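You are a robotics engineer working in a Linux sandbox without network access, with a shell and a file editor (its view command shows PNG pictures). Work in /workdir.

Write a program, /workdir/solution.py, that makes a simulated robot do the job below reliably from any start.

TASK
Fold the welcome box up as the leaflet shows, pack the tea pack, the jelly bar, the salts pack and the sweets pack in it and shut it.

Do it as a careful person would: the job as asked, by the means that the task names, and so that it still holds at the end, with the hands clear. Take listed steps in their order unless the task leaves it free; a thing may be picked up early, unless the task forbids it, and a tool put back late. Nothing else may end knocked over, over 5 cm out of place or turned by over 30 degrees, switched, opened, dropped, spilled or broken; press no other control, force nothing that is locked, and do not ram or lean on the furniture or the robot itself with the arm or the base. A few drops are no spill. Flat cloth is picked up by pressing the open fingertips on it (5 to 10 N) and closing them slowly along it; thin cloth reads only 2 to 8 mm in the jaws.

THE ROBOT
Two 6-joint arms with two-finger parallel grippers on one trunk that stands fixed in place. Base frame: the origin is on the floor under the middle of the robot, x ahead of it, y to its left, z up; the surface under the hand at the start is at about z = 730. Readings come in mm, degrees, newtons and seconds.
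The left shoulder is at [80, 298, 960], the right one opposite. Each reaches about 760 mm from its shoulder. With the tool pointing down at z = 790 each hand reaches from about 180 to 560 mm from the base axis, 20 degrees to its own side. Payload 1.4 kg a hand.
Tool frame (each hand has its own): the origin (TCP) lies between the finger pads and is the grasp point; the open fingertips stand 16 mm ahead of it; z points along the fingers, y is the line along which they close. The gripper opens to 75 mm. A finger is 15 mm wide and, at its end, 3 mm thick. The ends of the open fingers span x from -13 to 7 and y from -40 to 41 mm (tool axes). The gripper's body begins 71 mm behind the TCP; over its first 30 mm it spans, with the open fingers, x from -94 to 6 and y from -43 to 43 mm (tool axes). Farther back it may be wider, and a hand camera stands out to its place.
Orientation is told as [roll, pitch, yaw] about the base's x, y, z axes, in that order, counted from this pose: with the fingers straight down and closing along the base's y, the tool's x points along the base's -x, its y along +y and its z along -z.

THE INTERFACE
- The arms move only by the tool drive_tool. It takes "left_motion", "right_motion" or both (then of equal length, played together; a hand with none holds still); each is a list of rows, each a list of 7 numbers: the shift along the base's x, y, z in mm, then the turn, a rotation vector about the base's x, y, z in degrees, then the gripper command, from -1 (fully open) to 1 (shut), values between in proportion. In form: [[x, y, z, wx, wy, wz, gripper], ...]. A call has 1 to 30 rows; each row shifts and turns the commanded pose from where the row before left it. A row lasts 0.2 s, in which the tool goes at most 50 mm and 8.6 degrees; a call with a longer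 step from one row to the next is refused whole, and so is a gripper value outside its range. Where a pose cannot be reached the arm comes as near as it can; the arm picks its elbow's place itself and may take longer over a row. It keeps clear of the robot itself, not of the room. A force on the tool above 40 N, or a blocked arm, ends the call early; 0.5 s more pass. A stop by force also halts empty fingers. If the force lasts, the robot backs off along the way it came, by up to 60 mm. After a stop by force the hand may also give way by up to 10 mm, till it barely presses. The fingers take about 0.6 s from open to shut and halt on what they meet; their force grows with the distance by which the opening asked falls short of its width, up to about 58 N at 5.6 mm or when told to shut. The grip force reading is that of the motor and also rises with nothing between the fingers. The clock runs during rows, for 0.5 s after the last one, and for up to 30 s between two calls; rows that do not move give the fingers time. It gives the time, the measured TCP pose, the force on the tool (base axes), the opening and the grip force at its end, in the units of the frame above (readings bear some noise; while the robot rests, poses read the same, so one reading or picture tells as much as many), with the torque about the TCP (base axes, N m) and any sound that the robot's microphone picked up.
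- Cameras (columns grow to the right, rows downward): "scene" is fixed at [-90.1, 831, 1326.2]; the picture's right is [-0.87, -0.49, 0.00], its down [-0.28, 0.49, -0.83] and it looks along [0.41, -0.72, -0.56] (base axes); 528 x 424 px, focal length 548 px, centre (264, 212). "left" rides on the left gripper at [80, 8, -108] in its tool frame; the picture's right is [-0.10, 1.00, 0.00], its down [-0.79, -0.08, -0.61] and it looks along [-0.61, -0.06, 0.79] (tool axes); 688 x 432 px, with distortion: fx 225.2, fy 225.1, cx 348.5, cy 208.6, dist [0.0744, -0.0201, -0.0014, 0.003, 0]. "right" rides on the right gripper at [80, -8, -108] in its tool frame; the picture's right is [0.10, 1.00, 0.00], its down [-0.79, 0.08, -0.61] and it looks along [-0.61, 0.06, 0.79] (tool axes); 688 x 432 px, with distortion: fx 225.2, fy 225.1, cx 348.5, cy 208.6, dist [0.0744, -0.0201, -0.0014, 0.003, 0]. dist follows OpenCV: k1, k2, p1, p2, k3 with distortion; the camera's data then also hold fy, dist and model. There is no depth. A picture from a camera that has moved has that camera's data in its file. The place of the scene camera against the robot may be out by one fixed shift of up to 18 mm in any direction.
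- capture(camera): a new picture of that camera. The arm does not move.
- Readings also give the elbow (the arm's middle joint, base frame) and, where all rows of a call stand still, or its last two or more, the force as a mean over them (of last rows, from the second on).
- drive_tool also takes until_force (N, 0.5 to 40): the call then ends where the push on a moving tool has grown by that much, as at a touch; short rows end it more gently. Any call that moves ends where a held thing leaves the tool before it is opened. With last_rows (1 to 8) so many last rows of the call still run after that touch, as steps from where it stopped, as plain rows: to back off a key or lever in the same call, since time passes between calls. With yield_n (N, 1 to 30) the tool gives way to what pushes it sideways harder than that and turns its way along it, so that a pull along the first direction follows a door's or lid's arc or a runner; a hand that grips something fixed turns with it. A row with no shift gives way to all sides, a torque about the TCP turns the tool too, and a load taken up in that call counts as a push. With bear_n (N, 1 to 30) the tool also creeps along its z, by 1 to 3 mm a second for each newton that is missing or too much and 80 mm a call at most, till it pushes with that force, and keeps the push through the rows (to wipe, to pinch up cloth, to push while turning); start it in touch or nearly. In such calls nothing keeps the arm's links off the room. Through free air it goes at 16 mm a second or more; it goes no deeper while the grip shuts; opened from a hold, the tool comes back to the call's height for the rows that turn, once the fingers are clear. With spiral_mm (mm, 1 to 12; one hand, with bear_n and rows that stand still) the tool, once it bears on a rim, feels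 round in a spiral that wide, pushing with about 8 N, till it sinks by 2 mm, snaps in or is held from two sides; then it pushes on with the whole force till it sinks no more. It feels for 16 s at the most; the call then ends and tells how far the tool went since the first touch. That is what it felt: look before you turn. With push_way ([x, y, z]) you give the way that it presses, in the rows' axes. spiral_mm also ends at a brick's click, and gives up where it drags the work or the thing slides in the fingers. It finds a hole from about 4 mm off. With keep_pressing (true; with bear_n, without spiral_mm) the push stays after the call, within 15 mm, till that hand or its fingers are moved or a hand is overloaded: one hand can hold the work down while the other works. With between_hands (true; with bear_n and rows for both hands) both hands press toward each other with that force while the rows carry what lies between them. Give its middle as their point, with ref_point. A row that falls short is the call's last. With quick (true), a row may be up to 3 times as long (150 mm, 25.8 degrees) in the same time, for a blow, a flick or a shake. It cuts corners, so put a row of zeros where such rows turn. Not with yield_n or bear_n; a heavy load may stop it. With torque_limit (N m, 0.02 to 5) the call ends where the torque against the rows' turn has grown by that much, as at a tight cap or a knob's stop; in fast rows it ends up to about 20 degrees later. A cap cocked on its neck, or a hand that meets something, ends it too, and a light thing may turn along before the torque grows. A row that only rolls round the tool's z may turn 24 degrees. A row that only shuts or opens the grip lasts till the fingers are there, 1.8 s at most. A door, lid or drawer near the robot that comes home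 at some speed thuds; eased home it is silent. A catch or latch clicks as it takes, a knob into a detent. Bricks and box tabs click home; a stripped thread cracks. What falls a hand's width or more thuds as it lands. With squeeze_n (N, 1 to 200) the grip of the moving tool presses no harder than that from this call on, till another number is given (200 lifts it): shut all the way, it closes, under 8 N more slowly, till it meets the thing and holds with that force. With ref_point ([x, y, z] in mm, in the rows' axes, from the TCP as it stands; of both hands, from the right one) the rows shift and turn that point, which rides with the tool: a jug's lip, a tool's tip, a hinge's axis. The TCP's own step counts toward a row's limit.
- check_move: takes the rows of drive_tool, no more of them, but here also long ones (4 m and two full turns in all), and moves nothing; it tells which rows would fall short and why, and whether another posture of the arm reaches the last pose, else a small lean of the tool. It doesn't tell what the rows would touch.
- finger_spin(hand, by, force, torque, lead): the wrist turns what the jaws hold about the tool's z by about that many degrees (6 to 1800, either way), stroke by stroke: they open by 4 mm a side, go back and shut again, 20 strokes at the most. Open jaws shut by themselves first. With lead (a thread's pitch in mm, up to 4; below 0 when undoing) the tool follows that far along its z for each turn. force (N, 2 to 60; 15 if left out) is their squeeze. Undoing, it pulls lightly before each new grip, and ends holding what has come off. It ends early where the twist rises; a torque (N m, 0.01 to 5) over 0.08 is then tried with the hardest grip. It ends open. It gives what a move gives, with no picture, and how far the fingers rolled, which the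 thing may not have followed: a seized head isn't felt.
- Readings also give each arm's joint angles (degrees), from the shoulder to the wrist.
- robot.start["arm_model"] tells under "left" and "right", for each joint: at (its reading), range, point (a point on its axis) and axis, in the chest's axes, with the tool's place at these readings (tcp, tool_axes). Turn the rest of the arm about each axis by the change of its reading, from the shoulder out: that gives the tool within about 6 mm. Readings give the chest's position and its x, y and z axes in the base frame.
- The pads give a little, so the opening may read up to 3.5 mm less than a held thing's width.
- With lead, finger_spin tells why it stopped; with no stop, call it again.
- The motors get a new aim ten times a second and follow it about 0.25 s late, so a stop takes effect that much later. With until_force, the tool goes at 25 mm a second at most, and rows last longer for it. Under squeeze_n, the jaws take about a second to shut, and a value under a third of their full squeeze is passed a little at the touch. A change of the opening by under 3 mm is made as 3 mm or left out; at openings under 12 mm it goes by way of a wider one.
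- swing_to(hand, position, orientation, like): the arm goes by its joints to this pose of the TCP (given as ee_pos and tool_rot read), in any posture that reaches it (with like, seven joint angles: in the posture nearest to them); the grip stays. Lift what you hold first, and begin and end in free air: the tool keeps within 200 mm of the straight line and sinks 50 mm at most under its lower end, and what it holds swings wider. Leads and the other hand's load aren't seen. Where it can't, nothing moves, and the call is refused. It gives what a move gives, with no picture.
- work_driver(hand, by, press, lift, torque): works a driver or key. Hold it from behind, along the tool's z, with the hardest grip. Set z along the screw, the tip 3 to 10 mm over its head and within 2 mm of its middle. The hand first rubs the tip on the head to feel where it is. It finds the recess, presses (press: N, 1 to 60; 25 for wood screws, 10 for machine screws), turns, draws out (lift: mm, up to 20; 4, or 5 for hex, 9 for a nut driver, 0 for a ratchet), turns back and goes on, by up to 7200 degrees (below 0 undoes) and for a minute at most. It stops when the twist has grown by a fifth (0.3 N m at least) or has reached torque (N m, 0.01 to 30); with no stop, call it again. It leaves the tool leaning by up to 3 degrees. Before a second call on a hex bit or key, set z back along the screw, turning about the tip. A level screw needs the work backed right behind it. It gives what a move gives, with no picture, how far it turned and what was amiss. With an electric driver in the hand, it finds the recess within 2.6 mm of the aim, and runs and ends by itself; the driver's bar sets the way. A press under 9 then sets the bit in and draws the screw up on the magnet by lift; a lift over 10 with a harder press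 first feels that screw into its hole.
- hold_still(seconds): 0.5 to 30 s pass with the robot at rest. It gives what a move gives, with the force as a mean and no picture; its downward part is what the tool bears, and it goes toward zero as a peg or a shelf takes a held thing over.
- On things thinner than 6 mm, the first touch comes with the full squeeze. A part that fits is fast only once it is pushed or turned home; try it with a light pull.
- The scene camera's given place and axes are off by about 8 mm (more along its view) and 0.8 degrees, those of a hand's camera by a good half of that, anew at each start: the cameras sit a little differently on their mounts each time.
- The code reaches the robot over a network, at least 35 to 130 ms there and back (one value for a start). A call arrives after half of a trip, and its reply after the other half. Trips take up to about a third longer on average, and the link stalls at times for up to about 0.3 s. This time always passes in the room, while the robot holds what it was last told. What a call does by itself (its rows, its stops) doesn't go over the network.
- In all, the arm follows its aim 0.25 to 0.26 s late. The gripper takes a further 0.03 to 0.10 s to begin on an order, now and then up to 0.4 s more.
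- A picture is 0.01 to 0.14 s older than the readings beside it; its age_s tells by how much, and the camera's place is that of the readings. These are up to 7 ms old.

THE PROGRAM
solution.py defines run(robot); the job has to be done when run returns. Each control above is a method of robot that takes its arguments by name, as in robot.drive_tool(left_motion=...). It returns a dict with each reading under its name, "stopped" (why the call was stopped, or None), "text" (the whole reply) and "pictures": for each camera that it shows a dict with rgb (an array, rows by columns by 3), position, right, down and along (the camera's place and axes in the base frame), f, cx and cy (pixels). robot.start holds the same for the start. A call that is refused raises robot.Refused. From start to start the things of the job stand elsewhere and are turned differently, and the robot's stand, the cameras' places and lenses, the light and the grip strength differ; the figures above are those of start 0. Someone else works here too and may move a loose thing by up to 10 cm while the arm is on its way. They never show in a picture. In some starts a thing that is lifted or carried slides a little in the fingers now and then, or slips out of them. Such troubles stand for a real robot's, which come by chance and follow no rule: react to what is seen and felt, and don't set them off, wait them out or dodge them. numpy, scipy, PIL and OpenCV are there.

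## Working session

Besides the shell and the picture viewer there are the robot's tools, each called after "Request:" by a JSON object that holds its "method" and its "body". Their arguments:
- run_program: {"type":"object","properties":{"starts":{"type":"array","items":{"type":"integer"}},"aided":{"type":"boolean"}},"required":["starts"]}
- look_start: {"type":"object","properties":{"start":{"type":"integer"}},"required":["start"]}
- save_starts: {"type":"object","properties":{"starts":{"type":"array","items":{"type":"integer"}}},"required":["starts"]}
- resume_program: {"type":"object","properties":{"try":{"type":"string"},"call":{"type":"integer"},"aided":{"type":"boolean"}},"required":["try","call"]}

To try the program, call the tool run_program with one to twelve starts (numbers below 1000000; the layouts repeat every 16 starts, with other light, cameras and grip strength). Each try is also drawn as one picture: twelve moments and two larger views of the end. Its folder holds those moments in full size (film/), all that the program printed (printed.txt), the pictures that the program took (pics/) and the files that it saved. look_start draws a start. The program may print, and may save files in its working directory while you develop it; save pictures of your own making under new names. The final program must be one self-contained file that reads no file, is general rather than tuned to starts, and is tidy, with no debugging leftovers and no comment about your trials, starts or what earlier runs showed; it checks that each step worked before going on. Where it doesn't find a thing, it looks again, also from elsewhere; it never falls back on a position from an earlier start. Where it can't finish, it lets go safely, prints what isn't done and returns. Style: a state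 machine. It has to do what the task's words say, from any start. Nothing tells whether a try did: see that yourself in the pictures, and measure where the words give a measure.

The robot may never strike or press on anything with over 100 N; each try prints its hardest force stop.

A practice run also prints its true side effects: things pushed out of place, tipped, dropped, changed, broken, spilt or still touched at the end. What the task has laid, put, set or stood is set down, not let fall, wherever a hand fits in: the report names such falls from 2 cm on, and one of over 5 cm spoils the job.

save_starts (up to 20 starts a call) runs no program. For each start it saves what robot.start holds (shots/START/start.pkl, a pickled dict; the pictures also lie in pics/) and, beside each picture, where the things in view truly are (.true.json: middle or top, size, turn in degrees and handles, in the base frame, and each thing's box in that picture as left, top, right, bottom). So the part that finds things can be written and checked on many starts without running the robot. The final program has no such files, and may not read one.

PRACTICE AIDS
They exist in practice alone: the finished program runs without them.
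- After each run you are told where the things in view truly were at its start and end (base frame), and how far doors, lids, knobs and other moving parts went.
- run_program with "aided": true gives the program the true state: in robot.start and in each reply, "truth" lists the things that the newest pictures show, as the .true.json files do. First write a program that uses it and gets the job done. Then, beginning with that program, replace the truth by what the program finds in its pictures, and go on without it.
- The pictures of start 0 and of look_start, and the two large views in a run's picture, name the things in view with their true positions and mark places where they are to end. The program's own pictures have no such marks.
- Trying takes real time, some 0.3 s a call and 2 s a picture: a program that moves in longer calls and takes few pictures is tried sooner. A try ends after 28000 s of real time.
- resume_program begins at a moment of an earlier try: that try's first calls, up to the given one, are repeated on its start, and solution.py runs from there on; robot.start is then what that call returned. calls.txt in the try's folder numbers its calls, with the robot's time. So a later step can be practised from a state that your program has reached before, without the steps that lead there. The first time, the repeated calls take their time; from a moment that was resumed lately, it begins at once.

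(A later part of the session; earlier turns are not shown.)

```bash
cd /workdir; ls; ls src w runs; wc -l src/* w/*.py; cat src/a_geometry.py src/b_carton.py
```

```text
pics
runs
shots
solution.py
src
start0
w
runs:
002_start0
003_start13
004_start8
005_start0
006_start0
007_start13
008_start13
009_start13
010_start13
011_start8
012_start13
012_start29
012_start45
013_start13
013_start29
013_start45
014_start13
014_start29
015_start13
015_start29
016_start13
016_start29
017_start13
017_start29
018_start13
018_start29
019_start13
019_start29
019_start45
020_start13
020_start29
020_start45
021_start13
021_start29
022_start13
022_start29

src:
a_geometry.py
b_carton.py
c_vision.py
d_motion.py

w:
__pycache__
aid.py
cal.pkl
dev.py
fit3.pkl
geo.py
leaf.png
lib.py
scenes0.png
scenes1.png
sh.py
sheet.py
show.sh
steps.py
summ.py
t.png
t1.py
t10.py
t2.png
t2.py
t3.py
t4.py
t5.py
t6.py
t7.py
t8.py
t9.py
vis0.py
  106 src/a_geometry.py
  110 src/b_carton.py
  287 src/c_vision.py
  158 src/d_motion.py
   89 w/aid.py
  102 w/dev.py
   17 w/geo.py
   16 w/lib.py
   11 w/sh.py
   13 w/sheet.py
   18 w/steps.py
   10 w/summ.py
   13 w/t1.py
   13 w/t10.py
   16 w/t2.py
   17 w/t3.py
   19 w/t4.py
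   22 w/t5.py
   33 w/t6.py
   20 w/t7.py
   24 w/t8.py
   17 w/t9.py
   82 w/vis0.py
 1213 total
import cv2
import numpy as np
from scipy import ndimage
from scipy.spatial.transform import Rotation

LEFT, RIGHT = 1, -1
SIDES = (LEFT, RIGHT)
NAME = {LEFT: "left", RIGHT: "right"}
X, Y, Z = np.eye(3)
TOOL_DOWN = np.diag([-1.0, 1.0, -1.0])


class Trouble(Exception):
    """A step can't be finished."""


# ----------------------------------------------------------------------------- geometry

def vec(*values):
    return np.array(values, float)


def sind(angle):
    return np.sin(np.radians(angle))


def cosd(angle):
    return np.cos(np.radians(angle))


def wrap(angle, period=360.0):
    return (angle + period / 2) % period - period / 2


def turn(vector):
    """Rotation matrix of a rotation vector in degrees."""
    return cv2.Rodrigues(np.radians(np.asarray(vector, float)))[0]


def turn_vector(matrix):
    return Rotation.from_matrix(matrix).as_rotvec(degrees=True)


def attitude(yaw=0.0, pitch=0.0, ahead=0.0, out=0.0):
    """Axes of the left tool: pitched toward its camera, turned by yaw, then leaning to +x and +y."""
    return turn((-out, ahead, 0)) @ turn(yaw * Z) @ turn(-pitch * Y) @ TOOL_DOWN


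# ----------------------------------------------------------------------------- arm

JOINTS = [0, 1, 3, 4, 5, 6]
OPEN = 75.0
TIP, SEEN_TIP = vec(6.5, 0, 14.5), vec(7, 0, 12.5)
STIFFNESS = np.radians(vec(80, 80, 80, 10, 10, 10)) * 1000


class Arm:
    """Kinematics of one arm, its latest readings and what it was last told."""

    def __init__(self, side, start):
        self.side, self.name = side, NAME[side]
        model, chest = start["arm_model"][self.name], np.array(start["chest position"])
        self.zero = np.array(model["at"])[JOINTS]
        self.limits = np.array(model["range"])[JOINTS]
        self.points = np.array(model["point"])[JOINTS] + chest
        axes = np.array(model["axis"])[JOINTS]
        self.axes = axes / np.linalg.norm(axes, axis=1)[:, None]
        self.home = np.array(model["tcp"]) + chest
        self.home_axes = Rotation.from_matrix(np.array(model["tool_axes"]).T).as_matrix()
        self.read(start)
        self.told, self.told_width = self.pose, self.width

    def read(self, reply):
        self.joints = np.array(reply[self.name + "_joint angles"])[JOINTS]
        angles = Rotation.from_euler("xyz", reply[self.name + "_tool_rot"], degrees=True)
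        self.pose = np.array(reply[self.name + "_ee_pos"]), angles.as_matrix() @ TOOL_DOWN
        self.force = np.array(reply[self.name + "_contact_force"])
        self.width = reply[self.name + "_gripper_width"]

    def chain(self, joints):
        """TCP, tool axes, and the axis and a point of each joint."""
        frame, shift, axes, points = np.eye(3), np.zeros(3), [], []
        for axis, point, angle in zip(self.axes, self.points, joints - self.zero):
            axes.append(frame @ axis)
            points.append(frame @ point + shift)
            frame = frame @ turn(axis * angle)
            shift = points[-1] - frame @ point
        return frame @ self.home + shift, frame @ self.home_axes, np.array(axes), np.array(points)

    def solve(self, tcp, frame, joints):
        """Joint angles for a pose, from a nearby guess, and how far they miss it."""
        weight = vec(1, 1, 1, 3, 3, 3)
        for _ in range(40):
            at, at_frame, axes, points = self.chain(joints)
            miss = np.r_[tcp - at, turn_vector(frame @ at_frame.T)] * weight
            if np.abs(miss).max() < 0.1:
                break
            jac = np.vstack([np.radians(np.cross(axes, at - points)).T, axes.T]) * weight[:, None]
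            step = np.linalg.solve(jac.T @ jac + 0.05 * np.eye(6), jac.T @ miss)
            joints = np.clip(joints + step * min(1, 20 / np.abs(step).max()), *self.limits.T)
        return joints, np.linalg.norm(miss)

    def sag_levers(self, joints):
        """Level distance (in units of 100 mm) of the hand's weight from each joint's axis."""
        tcp, frame, axes, points = self.chain(joints)
        return np.sum(np.cross(tcp + frame @ vec(-35, 0, -110) - points, -Z) * axes, axis=1) / 100


# ----------------------------------------------------------------------------- the carton

CARD = 1.6
BASE_X, BASE_Y, WALL = 56.0, 93.0, 57.0


def both_halves(half):
    return half + [(x, -y) for x, y in reversed(half)]


def die_line():
    """name: (parent, point on its crease, direction away from the crease, outline), all as lying flat.

    The carton's frame lies in the middle of its base, x toward the lid and y to the left.
    """
    panels = {
        "base": (None, None, None, both_halves([(-56, 93), (56, 93)])),
        "front": ("base", (-56, 0), -X, both_halves([(-112.7, 11), (-112.7, 90.5), (-56, 90.5)])),
        "back": ("base", (56, 0), X, both_halves([(56, 90.5), (113, 90.5)])),
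        "lid": ("back", (113, 0), X, both_halves([(113, 85), (222.6, 85)])),
        "tuck": ("lid", (222.6, 0), X, both_halves([(222.6, 80.3), (255, 80.3), (265, 77.6), (272.6, 70), (275.3, 60)])),
    }
    ear = [(58, 90.5), (61, 140.5), (95.7, 140.5), (109.7, 116), (111.7, 90.5)]
    for side in SIDES:
        for name, parent, crease, outline in (
            ("front ear", "front", 90.5, [(-x, y) for x, y in ear]),
            ("back ear", "back", 90.5, ear),
            ("wing", "lid", 85, [(116, 85), (117, 92), (121, 100), (128, 109), (140, 119.5), (161, 132.8),
                                 (202.3, 132.8), (219, 85)]),
            ("outer", "base", 93, [(-56, 93), (-56, 150), (56, 150), (56, 93)]),
            ("top", ("outer", side), 150, [(-53, 150), (-53, 155), (53, 155), (53, 150)]),
            ("inner", ("top", side), 155, [(-53, 155), (-50, 209), (-18, 209), (18, 209), (50, 209), (53, 155)]),
        ):
            panels[name, side] = (parent, (0, side * crease), side * Y, [(x, side * y) for x, y in outline])
    return panels


PANELS = die_line()
CREASES = [name for name in PANELS if name != "base"]


def lineage(name):
    return [] if name == "base" else lineage(PANELS[name][0]) + [name]


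def fold(place, angles):
    """Frame (axes, origin) of each panel, for a carton at place = (x, y, z, yaw)."""
    frames = {"base": (turn(place[3] * Z), place[:3])}
    for name, angle in zip(CREASES, angles):
        parent, point, away, _ = PANELS[name]
        axes, origin = frames[parent]
        point, bend = vec(*point, 0), turn(np.cross(away, Z) * angle)
        frames[name] = axes @ bend, origin + axes @ (point - bend @ point)
    return frames


def crease_line(frames, name):
    _, point, away, _ = PANELS[name]
    axes, origin = frames[name]
    return axes @ np.cross(away, Z), origin + axes @ vec(*point, 0)


def edge_samples(step=4.0):
    """Points along all edges: their panel, place, outward direction, and whether the edge is a cut one."""
    rows = []
    for index, (name, (_, _, _, outline)) in enumerate(PANELS.items()):
        corners = np.array(outline, float)
        for a, b in zip(corners, np.roll(corners, -1, axis=0)):
            length = np.linalg.norm(b - a)
            along = (b - a) / length
            normal = vec(along[1], -along[0])
            normal *= np.sign(normal @ (a - corners.mean(axis=0)))
            for distance in np.arange(2.5, length - 2.4, step):
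                point = a + along * distance
                if name == "front" and point[0] < -100 and abs(point[1]) < 13:
                    continue
                if name[0] == "inner" and abs(point[1]) > 208 and 16 < abs(point[0]) < 41:
                    continue
                rows.append((index, *point, *normal, 0))
    for x in (-37, -33, -29, -25, -21, 21, 25, 29, 33, 37):
        for side in SIDES:
            rows += [(0, x, side * 85, 0, side, 1), (0, x, side * 89.5, 0, -side, 1)]
    rows = np.array(rows)
    flat = np.zeros(len(rows))
    return rows[:, 0].astype(int), np.c_[rows[:, 1:3], flat], np.c_[rows[:, 3:5], flat], rows[:, 5] > 0


EDGE_PANEL, EDGE_POINT, EDGE_NORMAL, EDGE_SLOT = edge_samples()
MOVED_BY = np.array([[crease in lineage(name) for crease in CREASES] for name in PANELS])


def first_hit(frames, eye, points, skip=None):
    """How far along the rays from eye to points the nearest panel lies (1 = at the point, inf = none)."""
    nearest = np.full(len(points), np.inf)
    for index, (name, (_, _, _, outline)) in enumerate(PANELS.items()):
        axes, origin = frames[name]
        start, rays = (eye - origin) @ axes, (points - eye) @ axes
        share = -start[2] / np.where(np.abs(rays[:, 2]) < 1e-9, 1e-9, rays[:, 2])
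        spots = start[:2] + rays[:, :2] * share[:, None]
        corners = np.array(outline, float)
        sides = np.roll(corners, -1, axis=0) - corners
        offsets = spots[:, None] - corners
        sense = sides[:, 0] * offsets[..., 1] - sides[:, 1] * offsets[..., 0]
        inside = ((sense >= 0).all(axis=1) | (sense <= 0).all(axis=1)) & (share > 0)
        if skip is not None:
            inside &= skip != index
        nearest = np.where(inside, np.minimum(nearest, share), nearest)
    return nearest
```

```bash
cd /workdir; cat src/c_vision.py src/d_motion.py
```

```text
# ----------------------------------------------------------------------------- pictures

GREY, BROWN = vec(1.04, 1, 0.915), vec(1.13, 1, 0.75)


class Picture:
    """A picture with its lens and the place where its camera is believed to be."""

    def __init__(self, data, balance=None):
        self.raw = data["rgb"].astype(np.float32)
        self.rgb = self.raw * (first_balance(self.raw) if balance is None else balance).astype(np.float32)
        self.height, self.breadth = self.rgb.shape[:2]
        self.focus = vec(data["f"], data.get("fy", data["f"]))
        self.centre = vec(data["cx"], data["cy"])
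        self.lens = np.array(data.get("dist", [0.0] * 5), float)
        axes = Rotation.from_matrix(np.array([data["right"], data["down"], data["along"]]).T).as_matrix()
        self.given = np.array(data["position"], float), axes
        self.eye, self.axes = self.given
        self.card = cardness(self.rgb)

    def project(self, points):
        local = (points - self.eye) @ self.axes
        depth = np.maximum(local[..., 2], 1e-3)
        x, y = local[..., 0] / depth, local[..., 1] / depth
        k1, k2, p1, p2, k3 = self.lens
        r2 = np.minimum(x * x + y * y, 4.0)
        gain = 1 + r2 * (k1 + r2 * (k2 + r2 * k3))
        bent = x * gain + 2 * p1 * x * y + p2 * (r2 + 2 * x * x), y * gain + p1 * (r2 + 2 * y * y) + 2 * p2 * x * y
        return np.stack(bent, axis=-1) * self.focus + self.centre

    def rays(self, pixels):
        matrix = np.array([[self.focus[0], 0, self.centre[0]], [0, self.focus[1], self.centre[1]], [0, 0, 1]])
        flat = cv2.undistortPoints(np.asarray(pixels, np.float64).reshape(-1, 1, 2), matrix, self.lens)[:, 0]
        return np.c_[flat, np.ones(len(flat))] @ self.axes.T

    def shows(self, points, margin=4):
        pixels = self.project(points)
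        inside = (pixels > margin) & (pixels < vec(self.breadth, self.height) - margin)
        return inside.all(axis=-1) & (((points - self.eye) @ self.axes)[..., 2] > 20)

    def slopes(self, points):
        """Pixels per mm of a shift of each point along x, y and z."""
        return np.stack([self.project(points + 0.5 * d) - self.project(points - 0.5 * d) for d in (X, Y, Z)], axis=-1)


def sample(image, pixels):
    return ndimage.map_coordinates(image, [pixels[..., 1], pixels[..., 0]], order=1, mode="nearest")


def ramp(value, low, high):
    return np.clip((value - low) / (high - low), 0, 1)


def first_balance(rgb):
    """Channel gains that take out the colour cast, judged by the dim, nearly grey pixels."""
    top, bottom = rgb.max(axis=-1), rgb.min(axis=-1)
    grey = rgb[(top > 40) & (top < 110) & (bottom > 0.68 * top)]
    gains = GREY / grey.mean(axis=0) if len(grey) > 500 else np.ones(3)
    return gains / gains[1]


def cardness(rgb):
    """From 0 to 1: how much each pixel looks like brown card, in light or shade."""
    red, green, blue = np.moveaxis(cv2.GaussianBlur(rgb, (0, 0), 0.8), -1, 0)
    warm = (red - blue) / (red + 25)
    hue = (green - blue) / np.maximum(red - blue, 1)
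    return ramp(warm, 0.14, 0.22) * ramp(warm, 0.66, 0.56) * ramp(hue, 0.3, 0.42) * ramp(hue, 1.0, 0.88)


# ----------------------------------------------------------------------------- what is believed

OFFSET, SAG, PLAY, MOUNT = slice(0, 6), slice(6, 12), slice(12, 18), slice(18, 24)
ARM_PART = {LEFT: slice(0, 24), RIGHT: slice(24, 48)}
PLACE, ANGLES = slice(48, 52), slice(52, 52 + len(CREASES))
PLAY_SPREAD = 0.4


class Belief:
    """Kalman filter over the errors of both arms and their cameras, the carton's place and its folds."""

    def __init__(self, arms, table):
        self.arms = arms
        arm = [2.5] * 5 + [4.0] + [0.01, 0.2, 0.3, 0.6, 0.6, 0.3] + [PLAY_SPREAD] * 6 + [4.0] * 3 + [0.5] * 3
        self.cov = np.diag(np.r_[arm, arm, 30, 30, 2, 10, [0.1] * len(CREASES)] ** 2)
        self.state = np.zeros(len(self.cov))
        self.state[PLACE][2] = table + CARD / 2
        self.seen_at = {side: arms[side].joints for side in SIDES}

    # -- the carton

    @property
    def place(self):
        return self.state[PLACE]

    @property
    def frames(self):
        return fold(self.place, self.state[ANGLES])

    def angle(self, name):
        return self.state[ANGLES][CREASES.index(name)]

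    def spread(self, name):
        index = ANGLES.start + CREASES.index(name)
        return np.sqrt(self.cov[index, index])

    def reset(self, index, value, spread):
        self.state[index] = value
        self.cov[index, :] = self.cov[:, index] = 0
        self.cov[index, index] = spread ** 2

    def expect(self, name, angle, spread):
        self.reset(ANGLES.start + CREASES.index(name), angle, spread)

    def expect_place(self, x, y, yaw, shift, twist):
        for index, value, spread in ((0, x, shift), (1, y, shift), (3, yaw, twist)):
            self.reset(PLACE.start + index, value, spread)

    def loosen(self, shift, twist):
        for index, spread in ((0, shift), (1, shift), (3, twist)):
            self.cov[PLACE.start + index, PLACE.start + index] += spread ** 2

    # -- the arms

    def joint_error(self, side, joints):
        part = self.state[ARM_PART[side]]
        kept = np.exp(-np.abs(joints - self.seen_at[side]) / 8)
        return part[OFFSET] + part[SAG] * self.arms[side].sag_levers(joints) + part[PLAY] * kept

    def true_pose(self, side):
        arm = self.arms[side]
        return arm.chain(arm.joints + self.joint_error(side, arm.joints))[:2]

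    def forget_play(self, side):
        """The play of a joint is a new one after it has moved."""
        joints = self.arms[side].joints
        kept = np.ones(len(self.state))
        kept[ARM_PART[side]][PLAY] = np.exp(-np.abs(joints - self.seen_at[side]) / 8) * 0.9
        self.state *= kept
        self.cov = self.cov * np.outer(kept, kept) + np.diag((1 - kept ** 2) * PLAY_SPREAD ** 2)
        self.seen_at[side] = joints

    def aim(self, side, picture):
        """Put the picture's camera where it truly is."""
        arm, mount = self.arms[side], self.state[ARM_PART[side]][MOUNT]
        (tcp, frame), (true_tcp, true_frame) = arm.chain(arm.joints)[:2], self.true_pose(side)
        picture.eye = true_tcp + true_frame @ (frame.T @ (picture.given[0] - tcp) + mount[:3])
        picture.axes = true_frame @ turn(mount[3:]) @ frame.T @ picture.given[1]

    def camera_jacobian(self, side, picture, points, pulls, riding=False):
        """Change of pulls . point with the state, as the camera sees it; riding points move with the tool."""
        arm, jac = self.arms[side], np.zeros((len(points), len(self.state)))
        _, frame, axes, pivots = arm.chain(arm.joints + self.joint_error(side, arm.joints))
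        part = jac[:, ARM_PART[side]]
        if not riding:
            swing = -np.radians(np.einsum("nji,ni->nj", np.cross(axes, points[:, None] - pivots), pulls))
            part[:, OFFSET] = part[:, PLAY] = swing
            part[:, SAG] = swing * arm.sag_levers(arm.joints)
        part[:, MOUNT] = -np.c_[pulls @ frame, np.radians(np.cross(points - picture.eye, pulls) @ frame)]
        return jac

    def carton_jacobian(self, frames, panels, points, pulls):
        jac = np.zeros((len(points), len(self.state)))
        jac[:, PLACE] = np.c_[pulls, np.radians(np.cross(points - self.place[:3], pulls)[:, 2])]
        for index, name in enumerate(CREASES):
            axis, pivot = crease_line(frames, name)
            jac[:, ANGLES.start + index] = np.radians(np.cross(points - pivot, pulls) @ axis) * MOVED_BY[panels, index]
        return jac

    def correct(self, prior, jac, misses, weights):
        """One Gauss-Newton step; returns the covariance that goes with it."""
        cov = np.linalg.inv(np.linalg.inv(self.cov) + (jac.T * weights) @ jac)
        self.state = prior + cov @ (jac.T * weights) @ (misses + jac @ (self.state - prior))
        return (cov + cov.T) / 2

    # -- measuring

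    def visible_edges(self, picture, frames):
        """The edge samples that show against something other than card."""
        axes = np.array([frame[0] for frame in frames.values()])[EDGE_PANEL]
        origins = np.array([frame[1] for frame in frames.values()])[EDGE_PANEL]
        points = np.einsum("nij,nj->ni", axes, EDGE_POINT) + origins
        normals = np.einsum("nij,nj->ni", axes, EDGE_NORMAL)
        along = np.cross(axes[:, :, 2], normals)
        outward = np.cross(along, points - picture.eye)
        outward *= (np.sign(np.sum(outward * normals, axis=1)) / np.linalg.norm(outward, axis=1))[:, None]
        points = points + axes[:, :, 2] * (np.sign(np.sum(outward * axes[:, :, 2], axis=1)) * CARD / 2)[:, None]
        beside = np.minimum(*(first_hit(frames, picture.eye, points + d * outward, EDGE_PANEL) for d in (0.3, 2.5)))
        free = np.where(EDGE_SLOT, beside > 0.98, np.isinf(beside)) & picture.shows(points)
        return EDGE_PANEL[free], points[free], along[free], outward[free]

    def find_edges(self, picture, points, along, outward, reach):
        """Search across each edge for where the card ends."""
        pixels, slopes = picture.project(points), picture.slopes(points)
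        tangent = np.einsum("nij,nj->ni", slopes, along)
        across = np.c_[-tangent[:, 1], tangent[:, 0]] / np.linalg.norm(tangent, axis=1)[:, None]
        pulls = np.einsum("ni,nij->nj", across, slopes)
        sense = np.sign(np.sum(pulls * outward, axis=1))[:, None]
        across, pulls = across * sense, pulls * sense
        reach = reach(pulls)[:, None]
        steps = np.arange(-np.ceil(reach.max()) - 3, np.ceil(reach.max()) + 3.01, 0.5)
        spots = pixels[:, None] + across[:, None] * steps[:, None]
        red, card, steps = sample(picture.rgb[..., 0], spots), sample(picture.card, spots), steps[6:-6]
        drop = np.abs(red[:, 4:-8] - red[:, 8:-4]) * (card[:, :-12] > 0.5) * (card[:, 12:] < 0.5)
        drop *= np.abs(steps) <= reach
        best = np.argmax(drop * np.exp(-(steps / reach) ** 2), axis=1)
        peak = drop[np.arange(len(best)), best]
        near = np.maximum(drop - 0.6 * peak[:, None], 0) * (np.abs(steps - steps[best][:, None]) < 2.1)
        return (near @ steps) / (near.sum(axis=1) + 1e-9), peak > 10, pulls, reach[:, 0]

    def fit(self, side, picture):
        """Fit the carton's outline to the picture; returns how many edge points agree, and of how many."""
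        self.forget_play(side)
        prior, cov, agree = self.state.copy(), self.cov, np.zeros(0, bool)
        for share in (2.5, 1.6, 0.9, 0.5, 0.25, 0.1, 0.0):
            self.aim(side, picture)
            frames = self.frames
            panels, points, along, outward = self.visible_edges(picture, frames)
            clear = ~self.behind_hands(picture, points)
            panels, points, along, outward = panels[clear], points[clear], along[clear], outward[clear]
            if len(points) < 10:
                break

            def jacobian(pulls):
                return (self.camera_jacobian(side, picture, points, pulls)
                        + self.carton_jacobian(frames, panels, points, pulls))

            def reach(pulls):
                jac = jacobian(pulls)
                return np.clip(share * np.sqrt(np.sum(jac @ self.cov * jac, axis=1)), 2.5, 40)

            misses, found, pulls, reaches = self.find_edges(picture, points, along, outward, reach)
            jac, start = jacobian(pulls), self.state.copy()
            for _ in range(4):
                left = misses - jac @ (self.state - start)
                weights = found / (1 + (left / (reaches / 4)) ** 2) / 1.5 ** 2
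                cov = self.correct(prior, jac, left, weights)
            agree = found & (np.abs(left) < 1.5)
        self.cov = cov
        self.aim(side, picture)
        return int(agree.sum()), len(agree)

    def behind_hands(self, picture, points):
        """Which points the fingers or the hands' bodies may hide."""
        hidden = np.zeros(len(points), bool)
        rays = points - picture.eye
        lengths = np.linalg.norm(rays, axis=1)
        for side in SIDES:
            tcp, frame = self.true_pose(side)
            half = self.arms[side].width / 2
            balls = [(-3 - 0.45 * d, s * (half + 2 + 0.16 * d), 15 - d, 5 + 0.33 * d)
                     for s in SIDES for d in (0, 5, 11, 18, 27, 38, 52, 68)]
            balls += [(-35, y, -85, 48) for y in (-25, 25)] + [(-44, 0, z, 45) for z in (-130, -170, -210)]
            balls = np.array(balls + [(80, 0, -108, 35)] * int(np.linalg.norm(tcp - picture.eye) > 170))
            centres = tcp + balls[:, :3] @ frame.T - picture.eye
            depth = np.clip(rays @ centres.T / lengths[:, None], 0, lengths[:, None])
            gap = np.sum(centres ** 2, axis=1) - 2 * depth * (rays @ centres.T) / lengths[:, None] + depth ** 2
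            hidden |= (gap < balls[:, 3] ** 2).any(axis=1)
        return hidden

    def fit_fingertips(self, side, picture):
        """Where the fingertips show against card, they tell how the camera sits on the hand."""
        tcp, frame = self.true_pose(side)
        for finger in SIDES:
            point = tcp + frame @ (SEEN_TIP + finger * (self.arms[side].width / 2 + 1.0) * Y)
            self.aim(side, picture)
            pixel, found = picture.project(point), find_fingertip(picture, picture.project(point))
            if found is not None:
                jac = self.camera_jacobian(side, picture, np.array([point] * 2), picture.slopes(point), riding=True)
                if (found - pixel) @ np.linalg.solve(jac @ self.cov @ jac.T + np.eye(2), found - pixel) < 12:
                    self.cov = self.correct(self.state.copy(), jac, found - pixel, np.ones(2))


def find_fingertip(picture, pixel, size=24, zoom=4):
    """The top of the dark point that reaches into a window of card from below."""
    left, top = np.round(pixel).astype(int) - size
    window = np.s_[top:top + 2 * size, left:left + 2 * size]
    red = cv2.resize(picture.rgb[window][..., 0], None, fx=zoom, fy=zoom, interpolation=cv2.INTER_CUBIC)
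    labels, _ = ndimage.label(red < (np.percentile(red, 3) + np.median(red)) / 2)
    bottom = labels[-1][labels[-1] > 0]
    if not len(bottom):
        return None
    rows, columns = np.nonzero(labels == np.bincount(bottom).argmax())
    found = (vec(columns[rows < rows.min() + 1.5 * zoom].mean(), rows.min()) + 0.5) / zoom - 0.5 + (left, top)
    around = found + 6 * np.array([(-1.2, 0.6), (-1, 0), (-0.7, -0.7), (0, -1), (0.7, -0.7), (1, 0), (1.2, 0.6)])
    return found if rows.min() > 2 * zoom and sample(picture.card, around).min() > 0.5 else None


# ----------------------------------------------------------------------------- moving

MIRROR = np.diag([1.0, -1.0, 1.0])
ROW_TIME, CALL_ROWS = 0.2, 30


class Goal:
    """Where a point of the tool (its anchor) truly is to be, and the force that it is to press with there."""

    def __init__(self, point, frame, width, anchor=TIP, push=(0, 0, 0)):
        self.point, self.frame, self.width = np.array(point, float), frame, width
        self.anchor, self.push = np.array(anchor, float), np.array(push, float)

    @property
    def tcp(self):
        return self.point - self.frame @ self.anchor

    def shifted(self, by=(0, 0, 0), width=None, push=(0, 0, 0)):
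        return Goal(self.point + by, self.frame, self.width if width is None else width, self.anchor, push)


class Hands:
    """Moves the arms to goals and keeps the belief up to date."""

    def __init__(self, robot):
        self.robot = robot
        self.arms = {side: Arm(side, robot.start) for side in SIDES}
        self.belief = Belief(self.arms, table=730.0)
        self.balance = {}
        self.goal = {side: self.here(side) for side in SIDES}

    def here(self, side, anchor=TIP):
        tcp, frame = self.belief.true_pose(side)
        return Goal(tcp + frame @ anchor, frame, self.arms[side].told_width, anchor)

    def at(self, side, point, frame, width, finger=0, push=(0, 0, 0), anchor=TIP):
        """A goal in the carton's frame (z from the table), given for the left hand and mirrored for the right."""
        place, flip = self.belief.place, np.eye(3) if side == LEFT else MIRROR
        axes = turn(place[3] * Z) @ flip
        return Goal(place[:3] + axes @ point - CARD / 2 * Z, axes @ frame @ flip, width,
                    flip @ (anchor + finger * width / 2 * Y), axes @ push)

    def local(self, side, point):
        """The inverse of at, for a point."""
        place = self.belief.place
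        return (point - place[:3] + CARD / 2 * Z) @ turn(place[3] * Z) * vec(1, side, 1)

    def plan(self, side, goals):
        """The poses that the arm has to be told for these goals, and the worst miss among them."""
        arm, poses, worst = self.arms[side], [], 0.0
        joints = arm.joints
        for goal in goals:
            true, miss = arm.solve(goal.tcp, goal.frame, joints)
            joints = true - self.belief.joint_error(side, true - self.belief.joint_error(side, true))
            _, _, axes, pivots = arm.chain(true)
            told = joints + np.cross(axes, goal.point - pivots) @ goal.push / STIFFNESS
            worst = max(worst, miss + 3 * np.abs(told - np.clip(told, *arm.limits.T)).max())
            poses.append((*arm.chain(told)[:2], goal.width))
        return poses, worst

    def reaches(self, side, *goals):
        return self.plan(side, goals)[1] < 1

    def move(self, paths, speed=180.0, spin=42.0, rest=0, **options):
        """Play paths = {side: goal or goals}; paths of equal length keep in step."""
        paths = {side: path if isinstance(path, list) else [path] for side, path in paths.items()}
        legs = {}
        for side, path in paths.items():
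            poses, arm = self.plan(side, path)[0], self.arms[side]
            legs[side] = [(b[0] - a[0], turn_vector(b[1] @ a[1].T), a[2], b[2])
                          for a, b in zip([(*arm.told, arm.told_width)] + poses, poses)]
        counts = {side: [int(np.ceil(max(np.linalg.norm(leg[0]) / speed, np.linalg.norm(leg[1]) / spin,
                                         abs(leg[3] - leg[2]) / 125, 0.01) / ROW_TIME)) for leg in legs[side]]
                  for side in paths}
        if len({len(path) for path in paths.values()}) == 1:
            counts = dict.fromkeys(paths, np.max(list(counts.values()), axis=0))
        rows = {side: [[*(shift / count), *(rotation / count), 1 - 2 * np.clip(width / OPEN, 0, 1)]
                       for (shift, rotation, _, width), count in zip(legs[side], counts[side]) for _ in range(count)]
                for side in paths}
        length = max(map(len, rows.values())) + rest
        for side in paths:
            rows[side] += [[0.0] * 6 + rows[side][-1][6:]] * (length - len(rows[side]))
            self.goal[side] = paths[side][-1]
        for first in range(0, length, CALL_ROWS):
            if not self.drive({side: rows[side][first:first + CALL_ROWS] for side in paths}, options):
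                return False
        return True

    def drive(self, rows, options):
        """One call of drive_tool; False if it was stopped or fell short."""
        motions = {NAME[side] + "_motion": np.array(rows[side], float).tolist() for side in rows}
        reply = self.note(self.robot.drive_tool(**motions, **options))
        for side, arm in self.arms.items():
            for row in rows.get(side, []):
                arm.told = arm.told[0] + row[:3], turn(row[3:6]) @ arm.told[1]
                arm.told_width = (1 - row[6]) * OPEN / 2
        lost = [side for side in SIDES if reply["stopped"] or NAME[side] + " hand out of reach" in reply["text"]]
        for side in lost:
            self.regain(side)
        return not lost

    def note(self, reply):
        for arm in self.arms.values():
            arm.read(reply)
        self.reply = reply
        return reply

    def regain(self, side):
        """After a stop the commanded pose is unknown: come free, and give the arm its pose anew."""
        arm = self.arms[side]
        row = [*(-12 * arm.pose[1][:, 2]), 0, 0, 0, 1 - 2 * arm.told_width / OPEN]
        self.note(self.robot.drive_tool(**{arm.name + "_motion": np.array([row] * 2).tolist()}))
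        arm.told = arm.pose
        try:
            self.note(self.robot.swing_to(hand=arm.name, position=self.reply[arm.name + "_ee_pos"],
                                          orientation=self.reply[arm.name + "_tool_rot"],
                                          like=self.reply[arm.name + "_joint angles"]))
        except self.robot.Refused:
            pass
        self.goal[side] = self.here(side)

    def miss(self, side):
        """Where the anchor of the latest goal truly is, from that goal."""
        return self.here(side, self.goal[side].anchor).point - self.goal[side].point

    def settle(self, side, tolerance=1.5):
        """Make up for what friction in the joints has left of the way."""
        goal, extra = self.goal[side], np.zeros(3)
        for _ in range(2):
            miss = self.miss(side)
            if np.linalg.norm(miss) < tolerance:
                break
            extra -= miss
            self.move({side: goal.shifted(extra)})
            self.goal[side] = goal

    def picture(self, side):
        data = self.robot.capture(camera=NAME[side])["pictures"][NAME[side]]
        picture = Picture(data, self.balance.get(side))
        self.belief.aim(side, picture)
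        return picture

    def look(self, side):
        """Take a picture and learn from it where the hand and the carton are."""
        picture = self.picture(side)
        picture.agree, picture.total = self.belief.fit(side, picture)
        if self.arms[side].width > 40 and picture.agree > 40:
            self.belief.fit_fingertips(side, picture)
        if side not in self.balance and picture.agree > 100:
            floor = np.array([(x, y, 0) for x in range(-45, 46, 10) for y in range(-75, 76, 10)])
            floor = floor @ turn(self.belief.place[3] * Z).T + self.belief.place[:3]
            pixels = picture.project(floor[picture.shows(floor) & ~self.belief.behind_hands(picture, floor)])
            if len(pixels) > 30:
                gains = BROWN / np.median([sample(picture.raw[..., k], pixels) for k in range(3)], axis=1)
                self.balance[side] = gains / gains[1]
        return picture
```

```bash
cd /workdir; cat w/lib.py w/aid.py w/steps.py w/sh.py; cat solution.py
```

```text
import glob,os,sys,pickle,time
import numpy as np
np.set_printoptions(precision=1,suppress=True,linewidth=170)
def load(g,d='/workdir/src'):
    for f in sorted(glob.glob(d+'/[a-z]_*.py')): exec(compile(open(f).read(),f,'exec'),g)
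load(globals())
def overlay(b,pic,name=None,zoom=1,allp=False):
    im=cv2.resize(np.clip(pic.rgb,0,255).astype(np.uint8),None,fx=zoom,fy=zoom,interpolation=cv2.INTER_CUBIC)
    pa,pts,al,ou=b.visible_edges(pic,b.frames); hid=b.behind_hands(pic,pts)
    for p,h in zip(pic.project(pts),hid): cv2.circle(im,tuple(np.round((p+.5)*zoom-.5).astype(int)),0 if zoom==1 else 1,(255,0,0) if h else (0,255,255),-1)
    if name: cv2.putText(im,name,(4,14),0,0.5,(255,255,0))
    return im
def sheet(ims,cols,f='/workdir/w/t.png',sc=1):
    ims=[cv2.resize(i,None,fx=sc,fy=sc,interpolation=cv2.INTER_AREA) for i in ims]
    ims=ims+[0*ims[0]]*(-len(ims)%cols)
    cv2.imwrite(f,np.vstack([np.hstack(ims[i:i+cols]) for i in range(0,len(ims),cols)])[...,::-1])
"""dev wrapper: logging, truth, checkpoints"""
import sys; sys.path.insert(0,'/workdir/w')
from lib import *
import builtins,re,traceback
def short(n):
    w=n.replace('welcome box ','').split(); return ''.join(x[0] for x in w).upper() if len(w)>1 or w[0]!='lid' else 'LID'
class Spy:
    def __init__(s,robot):
        s.r=robot; s.start=robot.start; s.Refused=robot.Refused; s.n=0; s.T={}; s.now=[]; s.t=0; s.note(robot.start)
    def note(s,r):
        s.t=r.get('time_s',s.t)
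        if r.get('truth'):
            s.now=r['truth']
            for t in r['truth']: s.T[t['name']]=t
    def __getattr__(s,k):
        f=getattr(s.r,k)
        def g(**kw):
            r=f(**kw); s.n+=1; s.note(r); s.last=r; return r
        return g
    def ang(s):
        b=s.T.get('welcome box')
        if not b: return ''
        return f"B{fm(np.array(b['centre'])-(0,0,731))}{b['yaw']+90:.0f}"+(f"/{b['tilt']}" if b['tilt'] else '')+' '+' '.join(f"{short(t['name'])}={t['now']:.0f}" for t in s.now if 'now' in t and abs(t['now'])>0.5)
def cname(n):
    return {'front':'FW','back':'BW','lid':'LID','tuck':'TF'}[n] if isinstance(n,str) else 'LR'[n[1]<0]+{'front ear':'FE','back ear':'BE','wing':'LW','outer':'OW','top':'WT','inner':'IW'}[n[0]]
_drive,_look,_picture=Hands.drive,Hands.look,Hands.picture
VERB=[1]
def fm(v): return '('+' '.join(f'{round(x)}' for x in v)+')'
_regain=Hands.regain
def regain(s,side):
    r=s.reply
    if 'regained' not in r: print(' !! ',r['stopped'] or '',' '.join(l[l.find('row'):][:110] for l in r['text'].split('\n') if 'out of reach' in l),'off',[round(np.linalg.norm(a.told[0]-a.pose[0])) for a in s.arms.values()])
    _regain(s,side); s.reply['regained']=1
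Hands.regain=regain
def drive(s,rows,opt):
    ok=_drive(s,rows,opt); r=s.reply
    snd=[l for l in r['text'].split('\n') if 'sound' in l or 'heard' in l]
    if VERB[0] or not ok or snd:
        print(s.robot.n,' | '.join(f"{NAME[h][0]}{fm(s.local(h,s.here(h,s.goal[h].anchor).point))} e{fm(s.miss(h))} F{fm(s.arms[h].force)}"+(f" w{s.arms[h].width:.1f}" if 0.5<s.arms[h].width<74 else '') for h in rows),s.robot.ang(),*snd)
    return ok
def picture(s,side):
    p=_picture(s,side); n=s.robot.n
    pickle.dump(dict(side=side,state=dump(s),truth=s.robot.now,data={k:v for k,v in s.robot.last['pictures'][NAME[side]].items()}),open(f'p{n:03d}.pkl','wb'))
    return p
def look(s,side):
    p0=s.here(side).point; p=_look(s,side); b=s.belief
    cv2.imwrite(f'o{s.robot.n:03d}.jpg',overlay(b,p,f'{s.robot.n} {NAME[side]}')[...,::-1])
    if VERB[0]: print(s.robot.n,' look',NAME[side][0],f'{p.agree}/{p.total}','d',fm(s.here(side).point-p0),'P',fm(b.place),' '.join(f'{cname(n)}~{b.angle(n):.0f}' for n in CREASES if abs(b.angle(n))>1.5),'|',s.robot.ang())
    return p
Hands.drive,Hands.look,Hands.picture=drive,look,picture
def dump(s):
    return pickle.dumps({k:v for k,v in s.__dict__.items() if k!='robot'})
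def undump(cls,robot,blob):
    s=cls.__new__(cls); s.__dict__.update(pickle.loads(blob)); s.robot=robot; return s
def mark(s,name):
    pickle.dump(dict(state=dump(s),n=s.robot.n,t=s.robot.t,T=s.robot.T),open(f'mark_{name}.pkl','wb')); print('MARK',name,'call',s.robot.n,'t',s.robot.t)
def resume(cls,robot,run,name):
    m=pickle.load(open(glob.glob(f'/workdir/runs/{run}*/mark_{name}.pkl')[0],'rb')); robot.n=m['n']; robot.T={**m['T'],**robot.T}
    print('resumed',run,name,m['t'],robot.t); return undump(cls,robot,m['state'])
def truth_angles(s,spread=1):
    k={cname(n):n for n in CREASES}
    for t in s.robot.now:
        if 'now' in t: s.belief.expect(k[short(t['name'])],t['now'],spread)
def truth_place(s,shift=6,twist=2):
    b=s.robot.T['welcome box']; s.belief.expect_place(*b['centre'][:2],b['yaw']+90,shift,twist)
def main(f):
    def run(robot):
        o=open('out.txt','w',buffering=1); p=builtins.print
        builtins.print=lambda *a,**k: p(*a,**{**k,'file':o})
        try: f(Spy(robot),int(re.findall(r'start(\d+)',os.getcwd())[-1]))
        except Exception: print(traceback.format_exc())
        builtins.print=p
    return run
def calib(H):
    v=VERB[0]; VERB[0]=0; truth_place(H,10,3)
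    for P,R in(((0,130,150),attitude(0,0)),((0,100,70),attitude(-90,0,0,15)),((0,95,50),attitude(0,25,0,20))):
        H.move({s:H.at(s,P,R,75) for s in SIDES})
        for s in SIDES: H.look(s)
    VERB[0]=v
def T(H,*names):
    d={short(t['name']):t['now'] for t in H.robot.now if 'now' in t}; return [d.get(n) for n in names]

def hold(H,o,p,R,F=22,f=(0,0)):
    H.move({o:[H.at(o,(*p,15),R,0),H.at(o,(*p,0),R,0)]}); H.move({o:H.at(o,(*p,1.6),R,0,push=(*f,-F))},speed=100)
    print('  off',round(np.linalg.norm(H.arms[o].told[0]-H.arms[o].pose[0])))
def unhold(H,o,z=40):
    g=H.goal[o]; H.move({o:[g.shifted(),g.shifted((0,0,z))]},speed=100)
def tlook(H,s): truth_angles(H); H.look(s)
def both(f): return {s:f(s) for s in SIDES}
from aid import *
def pry(H,s,name,p,front,C,L,zs,lam2=14,w=60):
    p=vec(*p,0); d=X if front else -Y; fg=-1 if front else 1
    def att(y,pt,lam): return attitude(-90-y,pt,-lam,0) if front else attitude(y,pt,0,lam)
    R=att(-8,-3,5); A=lambda q,f=(0,0,0): H.at(s,q,R,w,fg,push=f)
    pos=lambda: H.local(s,H.here(s,H.goal[s].anchor).point)-p
    H.move({s:A(p-d*10+25*Z)}); tlook(H,s); o=f'{name} C{C}'
    H.move({s:[A(p-d*10+Z),A(p-d*10+Z,-2*Z),A(p-2*d+Z,-2*Z),A(p-2*d+Z,(C+.5)*d-2*Z)]},speed=60); z0=pos()[2]; o+=f' e{fm(pos())} F{fm(H.arms[s].force)}'
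    gs=[]
    for y,pt,lam in((-8,12,5),(-8,25,5)): R=att(y,pt,lam); gs.append(A(p,(C+.5)*d-1.5*Z))
    H.move({s:gs},speed=80); o+=f' roll{T(H,name)}'
    R=att(3,25,lam2); H.move({s:A(p,(C+.5)*d-1.5*Z)},speed=80); o+=f'{T(H,name)} z{pos()[2]-z0:.1f}'
    for z in zs:
        H.move({s:[A(p+z*Z+d*z*z/2/L,C*d)]},speed=60); a=T(H,name)[0]
        o+=f' | {pos()@d:.0f} z{pos()[2]-z0:.1f} C{-H.arms[s].force@H.at(s,d,R,0,push=d).push:.1f} a{T(H,*([name] if name[1:]!="IW" else [name[0]+x for x in("OW","WT","IW")]))}'
    H.move({s:A(p-d*12+35*Z)},speed=150); tlook(H,s); print(o,'->',H.robot.ang())
def holder(H,o,p,RH,F=22,f=(0,0)):
    H.move({o:H.at(o,(*p,70),RH,0)}); tlook(H,o); hold(H,o,p,RH,F,f)
#!/usr/bin/env python3
# sh.py run-glob cols scale n1 n2 ... : sheet of overlays (o###.jpg) 
import sys,glob,cv2,numpy as np
fs=[]
for run in sorted(glob.glob('/workdir/runs/'+sys.argv[1]+'*')):
    al=sorted(glob.glob(run+'/o*.jpg'))
    for a in sys.argv[4:]:
        if ':' in a: i,j=a.split(':'); fs+=al[int(i) if i else None:int(j) if j else None]
        else: fs+=glob.glob(run+f'/o{int(a):03d}.jpg')
c=int(sys.argv[2]); sc=float(sys.argv[3]); ims=[cv2.resize(cv2.imread(f),None,fx=sc,fy=sc,interpolation=cv2.INTER_AREA) for f in fs]
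ims+=[0*ims[0]]*(-len(ims)%c); cv2.imwrite('/workdir/w/t.png',np.vstack([np.hstack(ims[i:i+c]) for i in range(0,len(ims),c)]))
import sys; sys.path.insert(0,'/workdir/w')
from steps import *
@main
def run(robot,st):
    H=Hands(robot); k=(st-13)//16
    calib(H); VERB[0]=0; s=RIGHT; o=LEFT; C=(4,3)[k]
    H.move({s:H.at(s,(50,190,80),attitude(0,10),60)}); holder(H,o,(45,40),attitude(0,20,0,15))
    pry(H,s,'RIW',(0,209),0,C,70,(10,20,30))
    pry(H,s,'RLW',(167,132.8),0,C,48,(8,16,24))
    unhold(H,o); H.move({o:H.at(o,(-40,170,90),attitude(-45,10),60)}); s,o=o,s
    holder(H,o,(35,45),attitude(-90,25,8,10),22,(-1.5,0))
    pry(H,s,'FW',(-112.7,50),1,C+1,57,(8,16,24))
    unhold(H,o)
```

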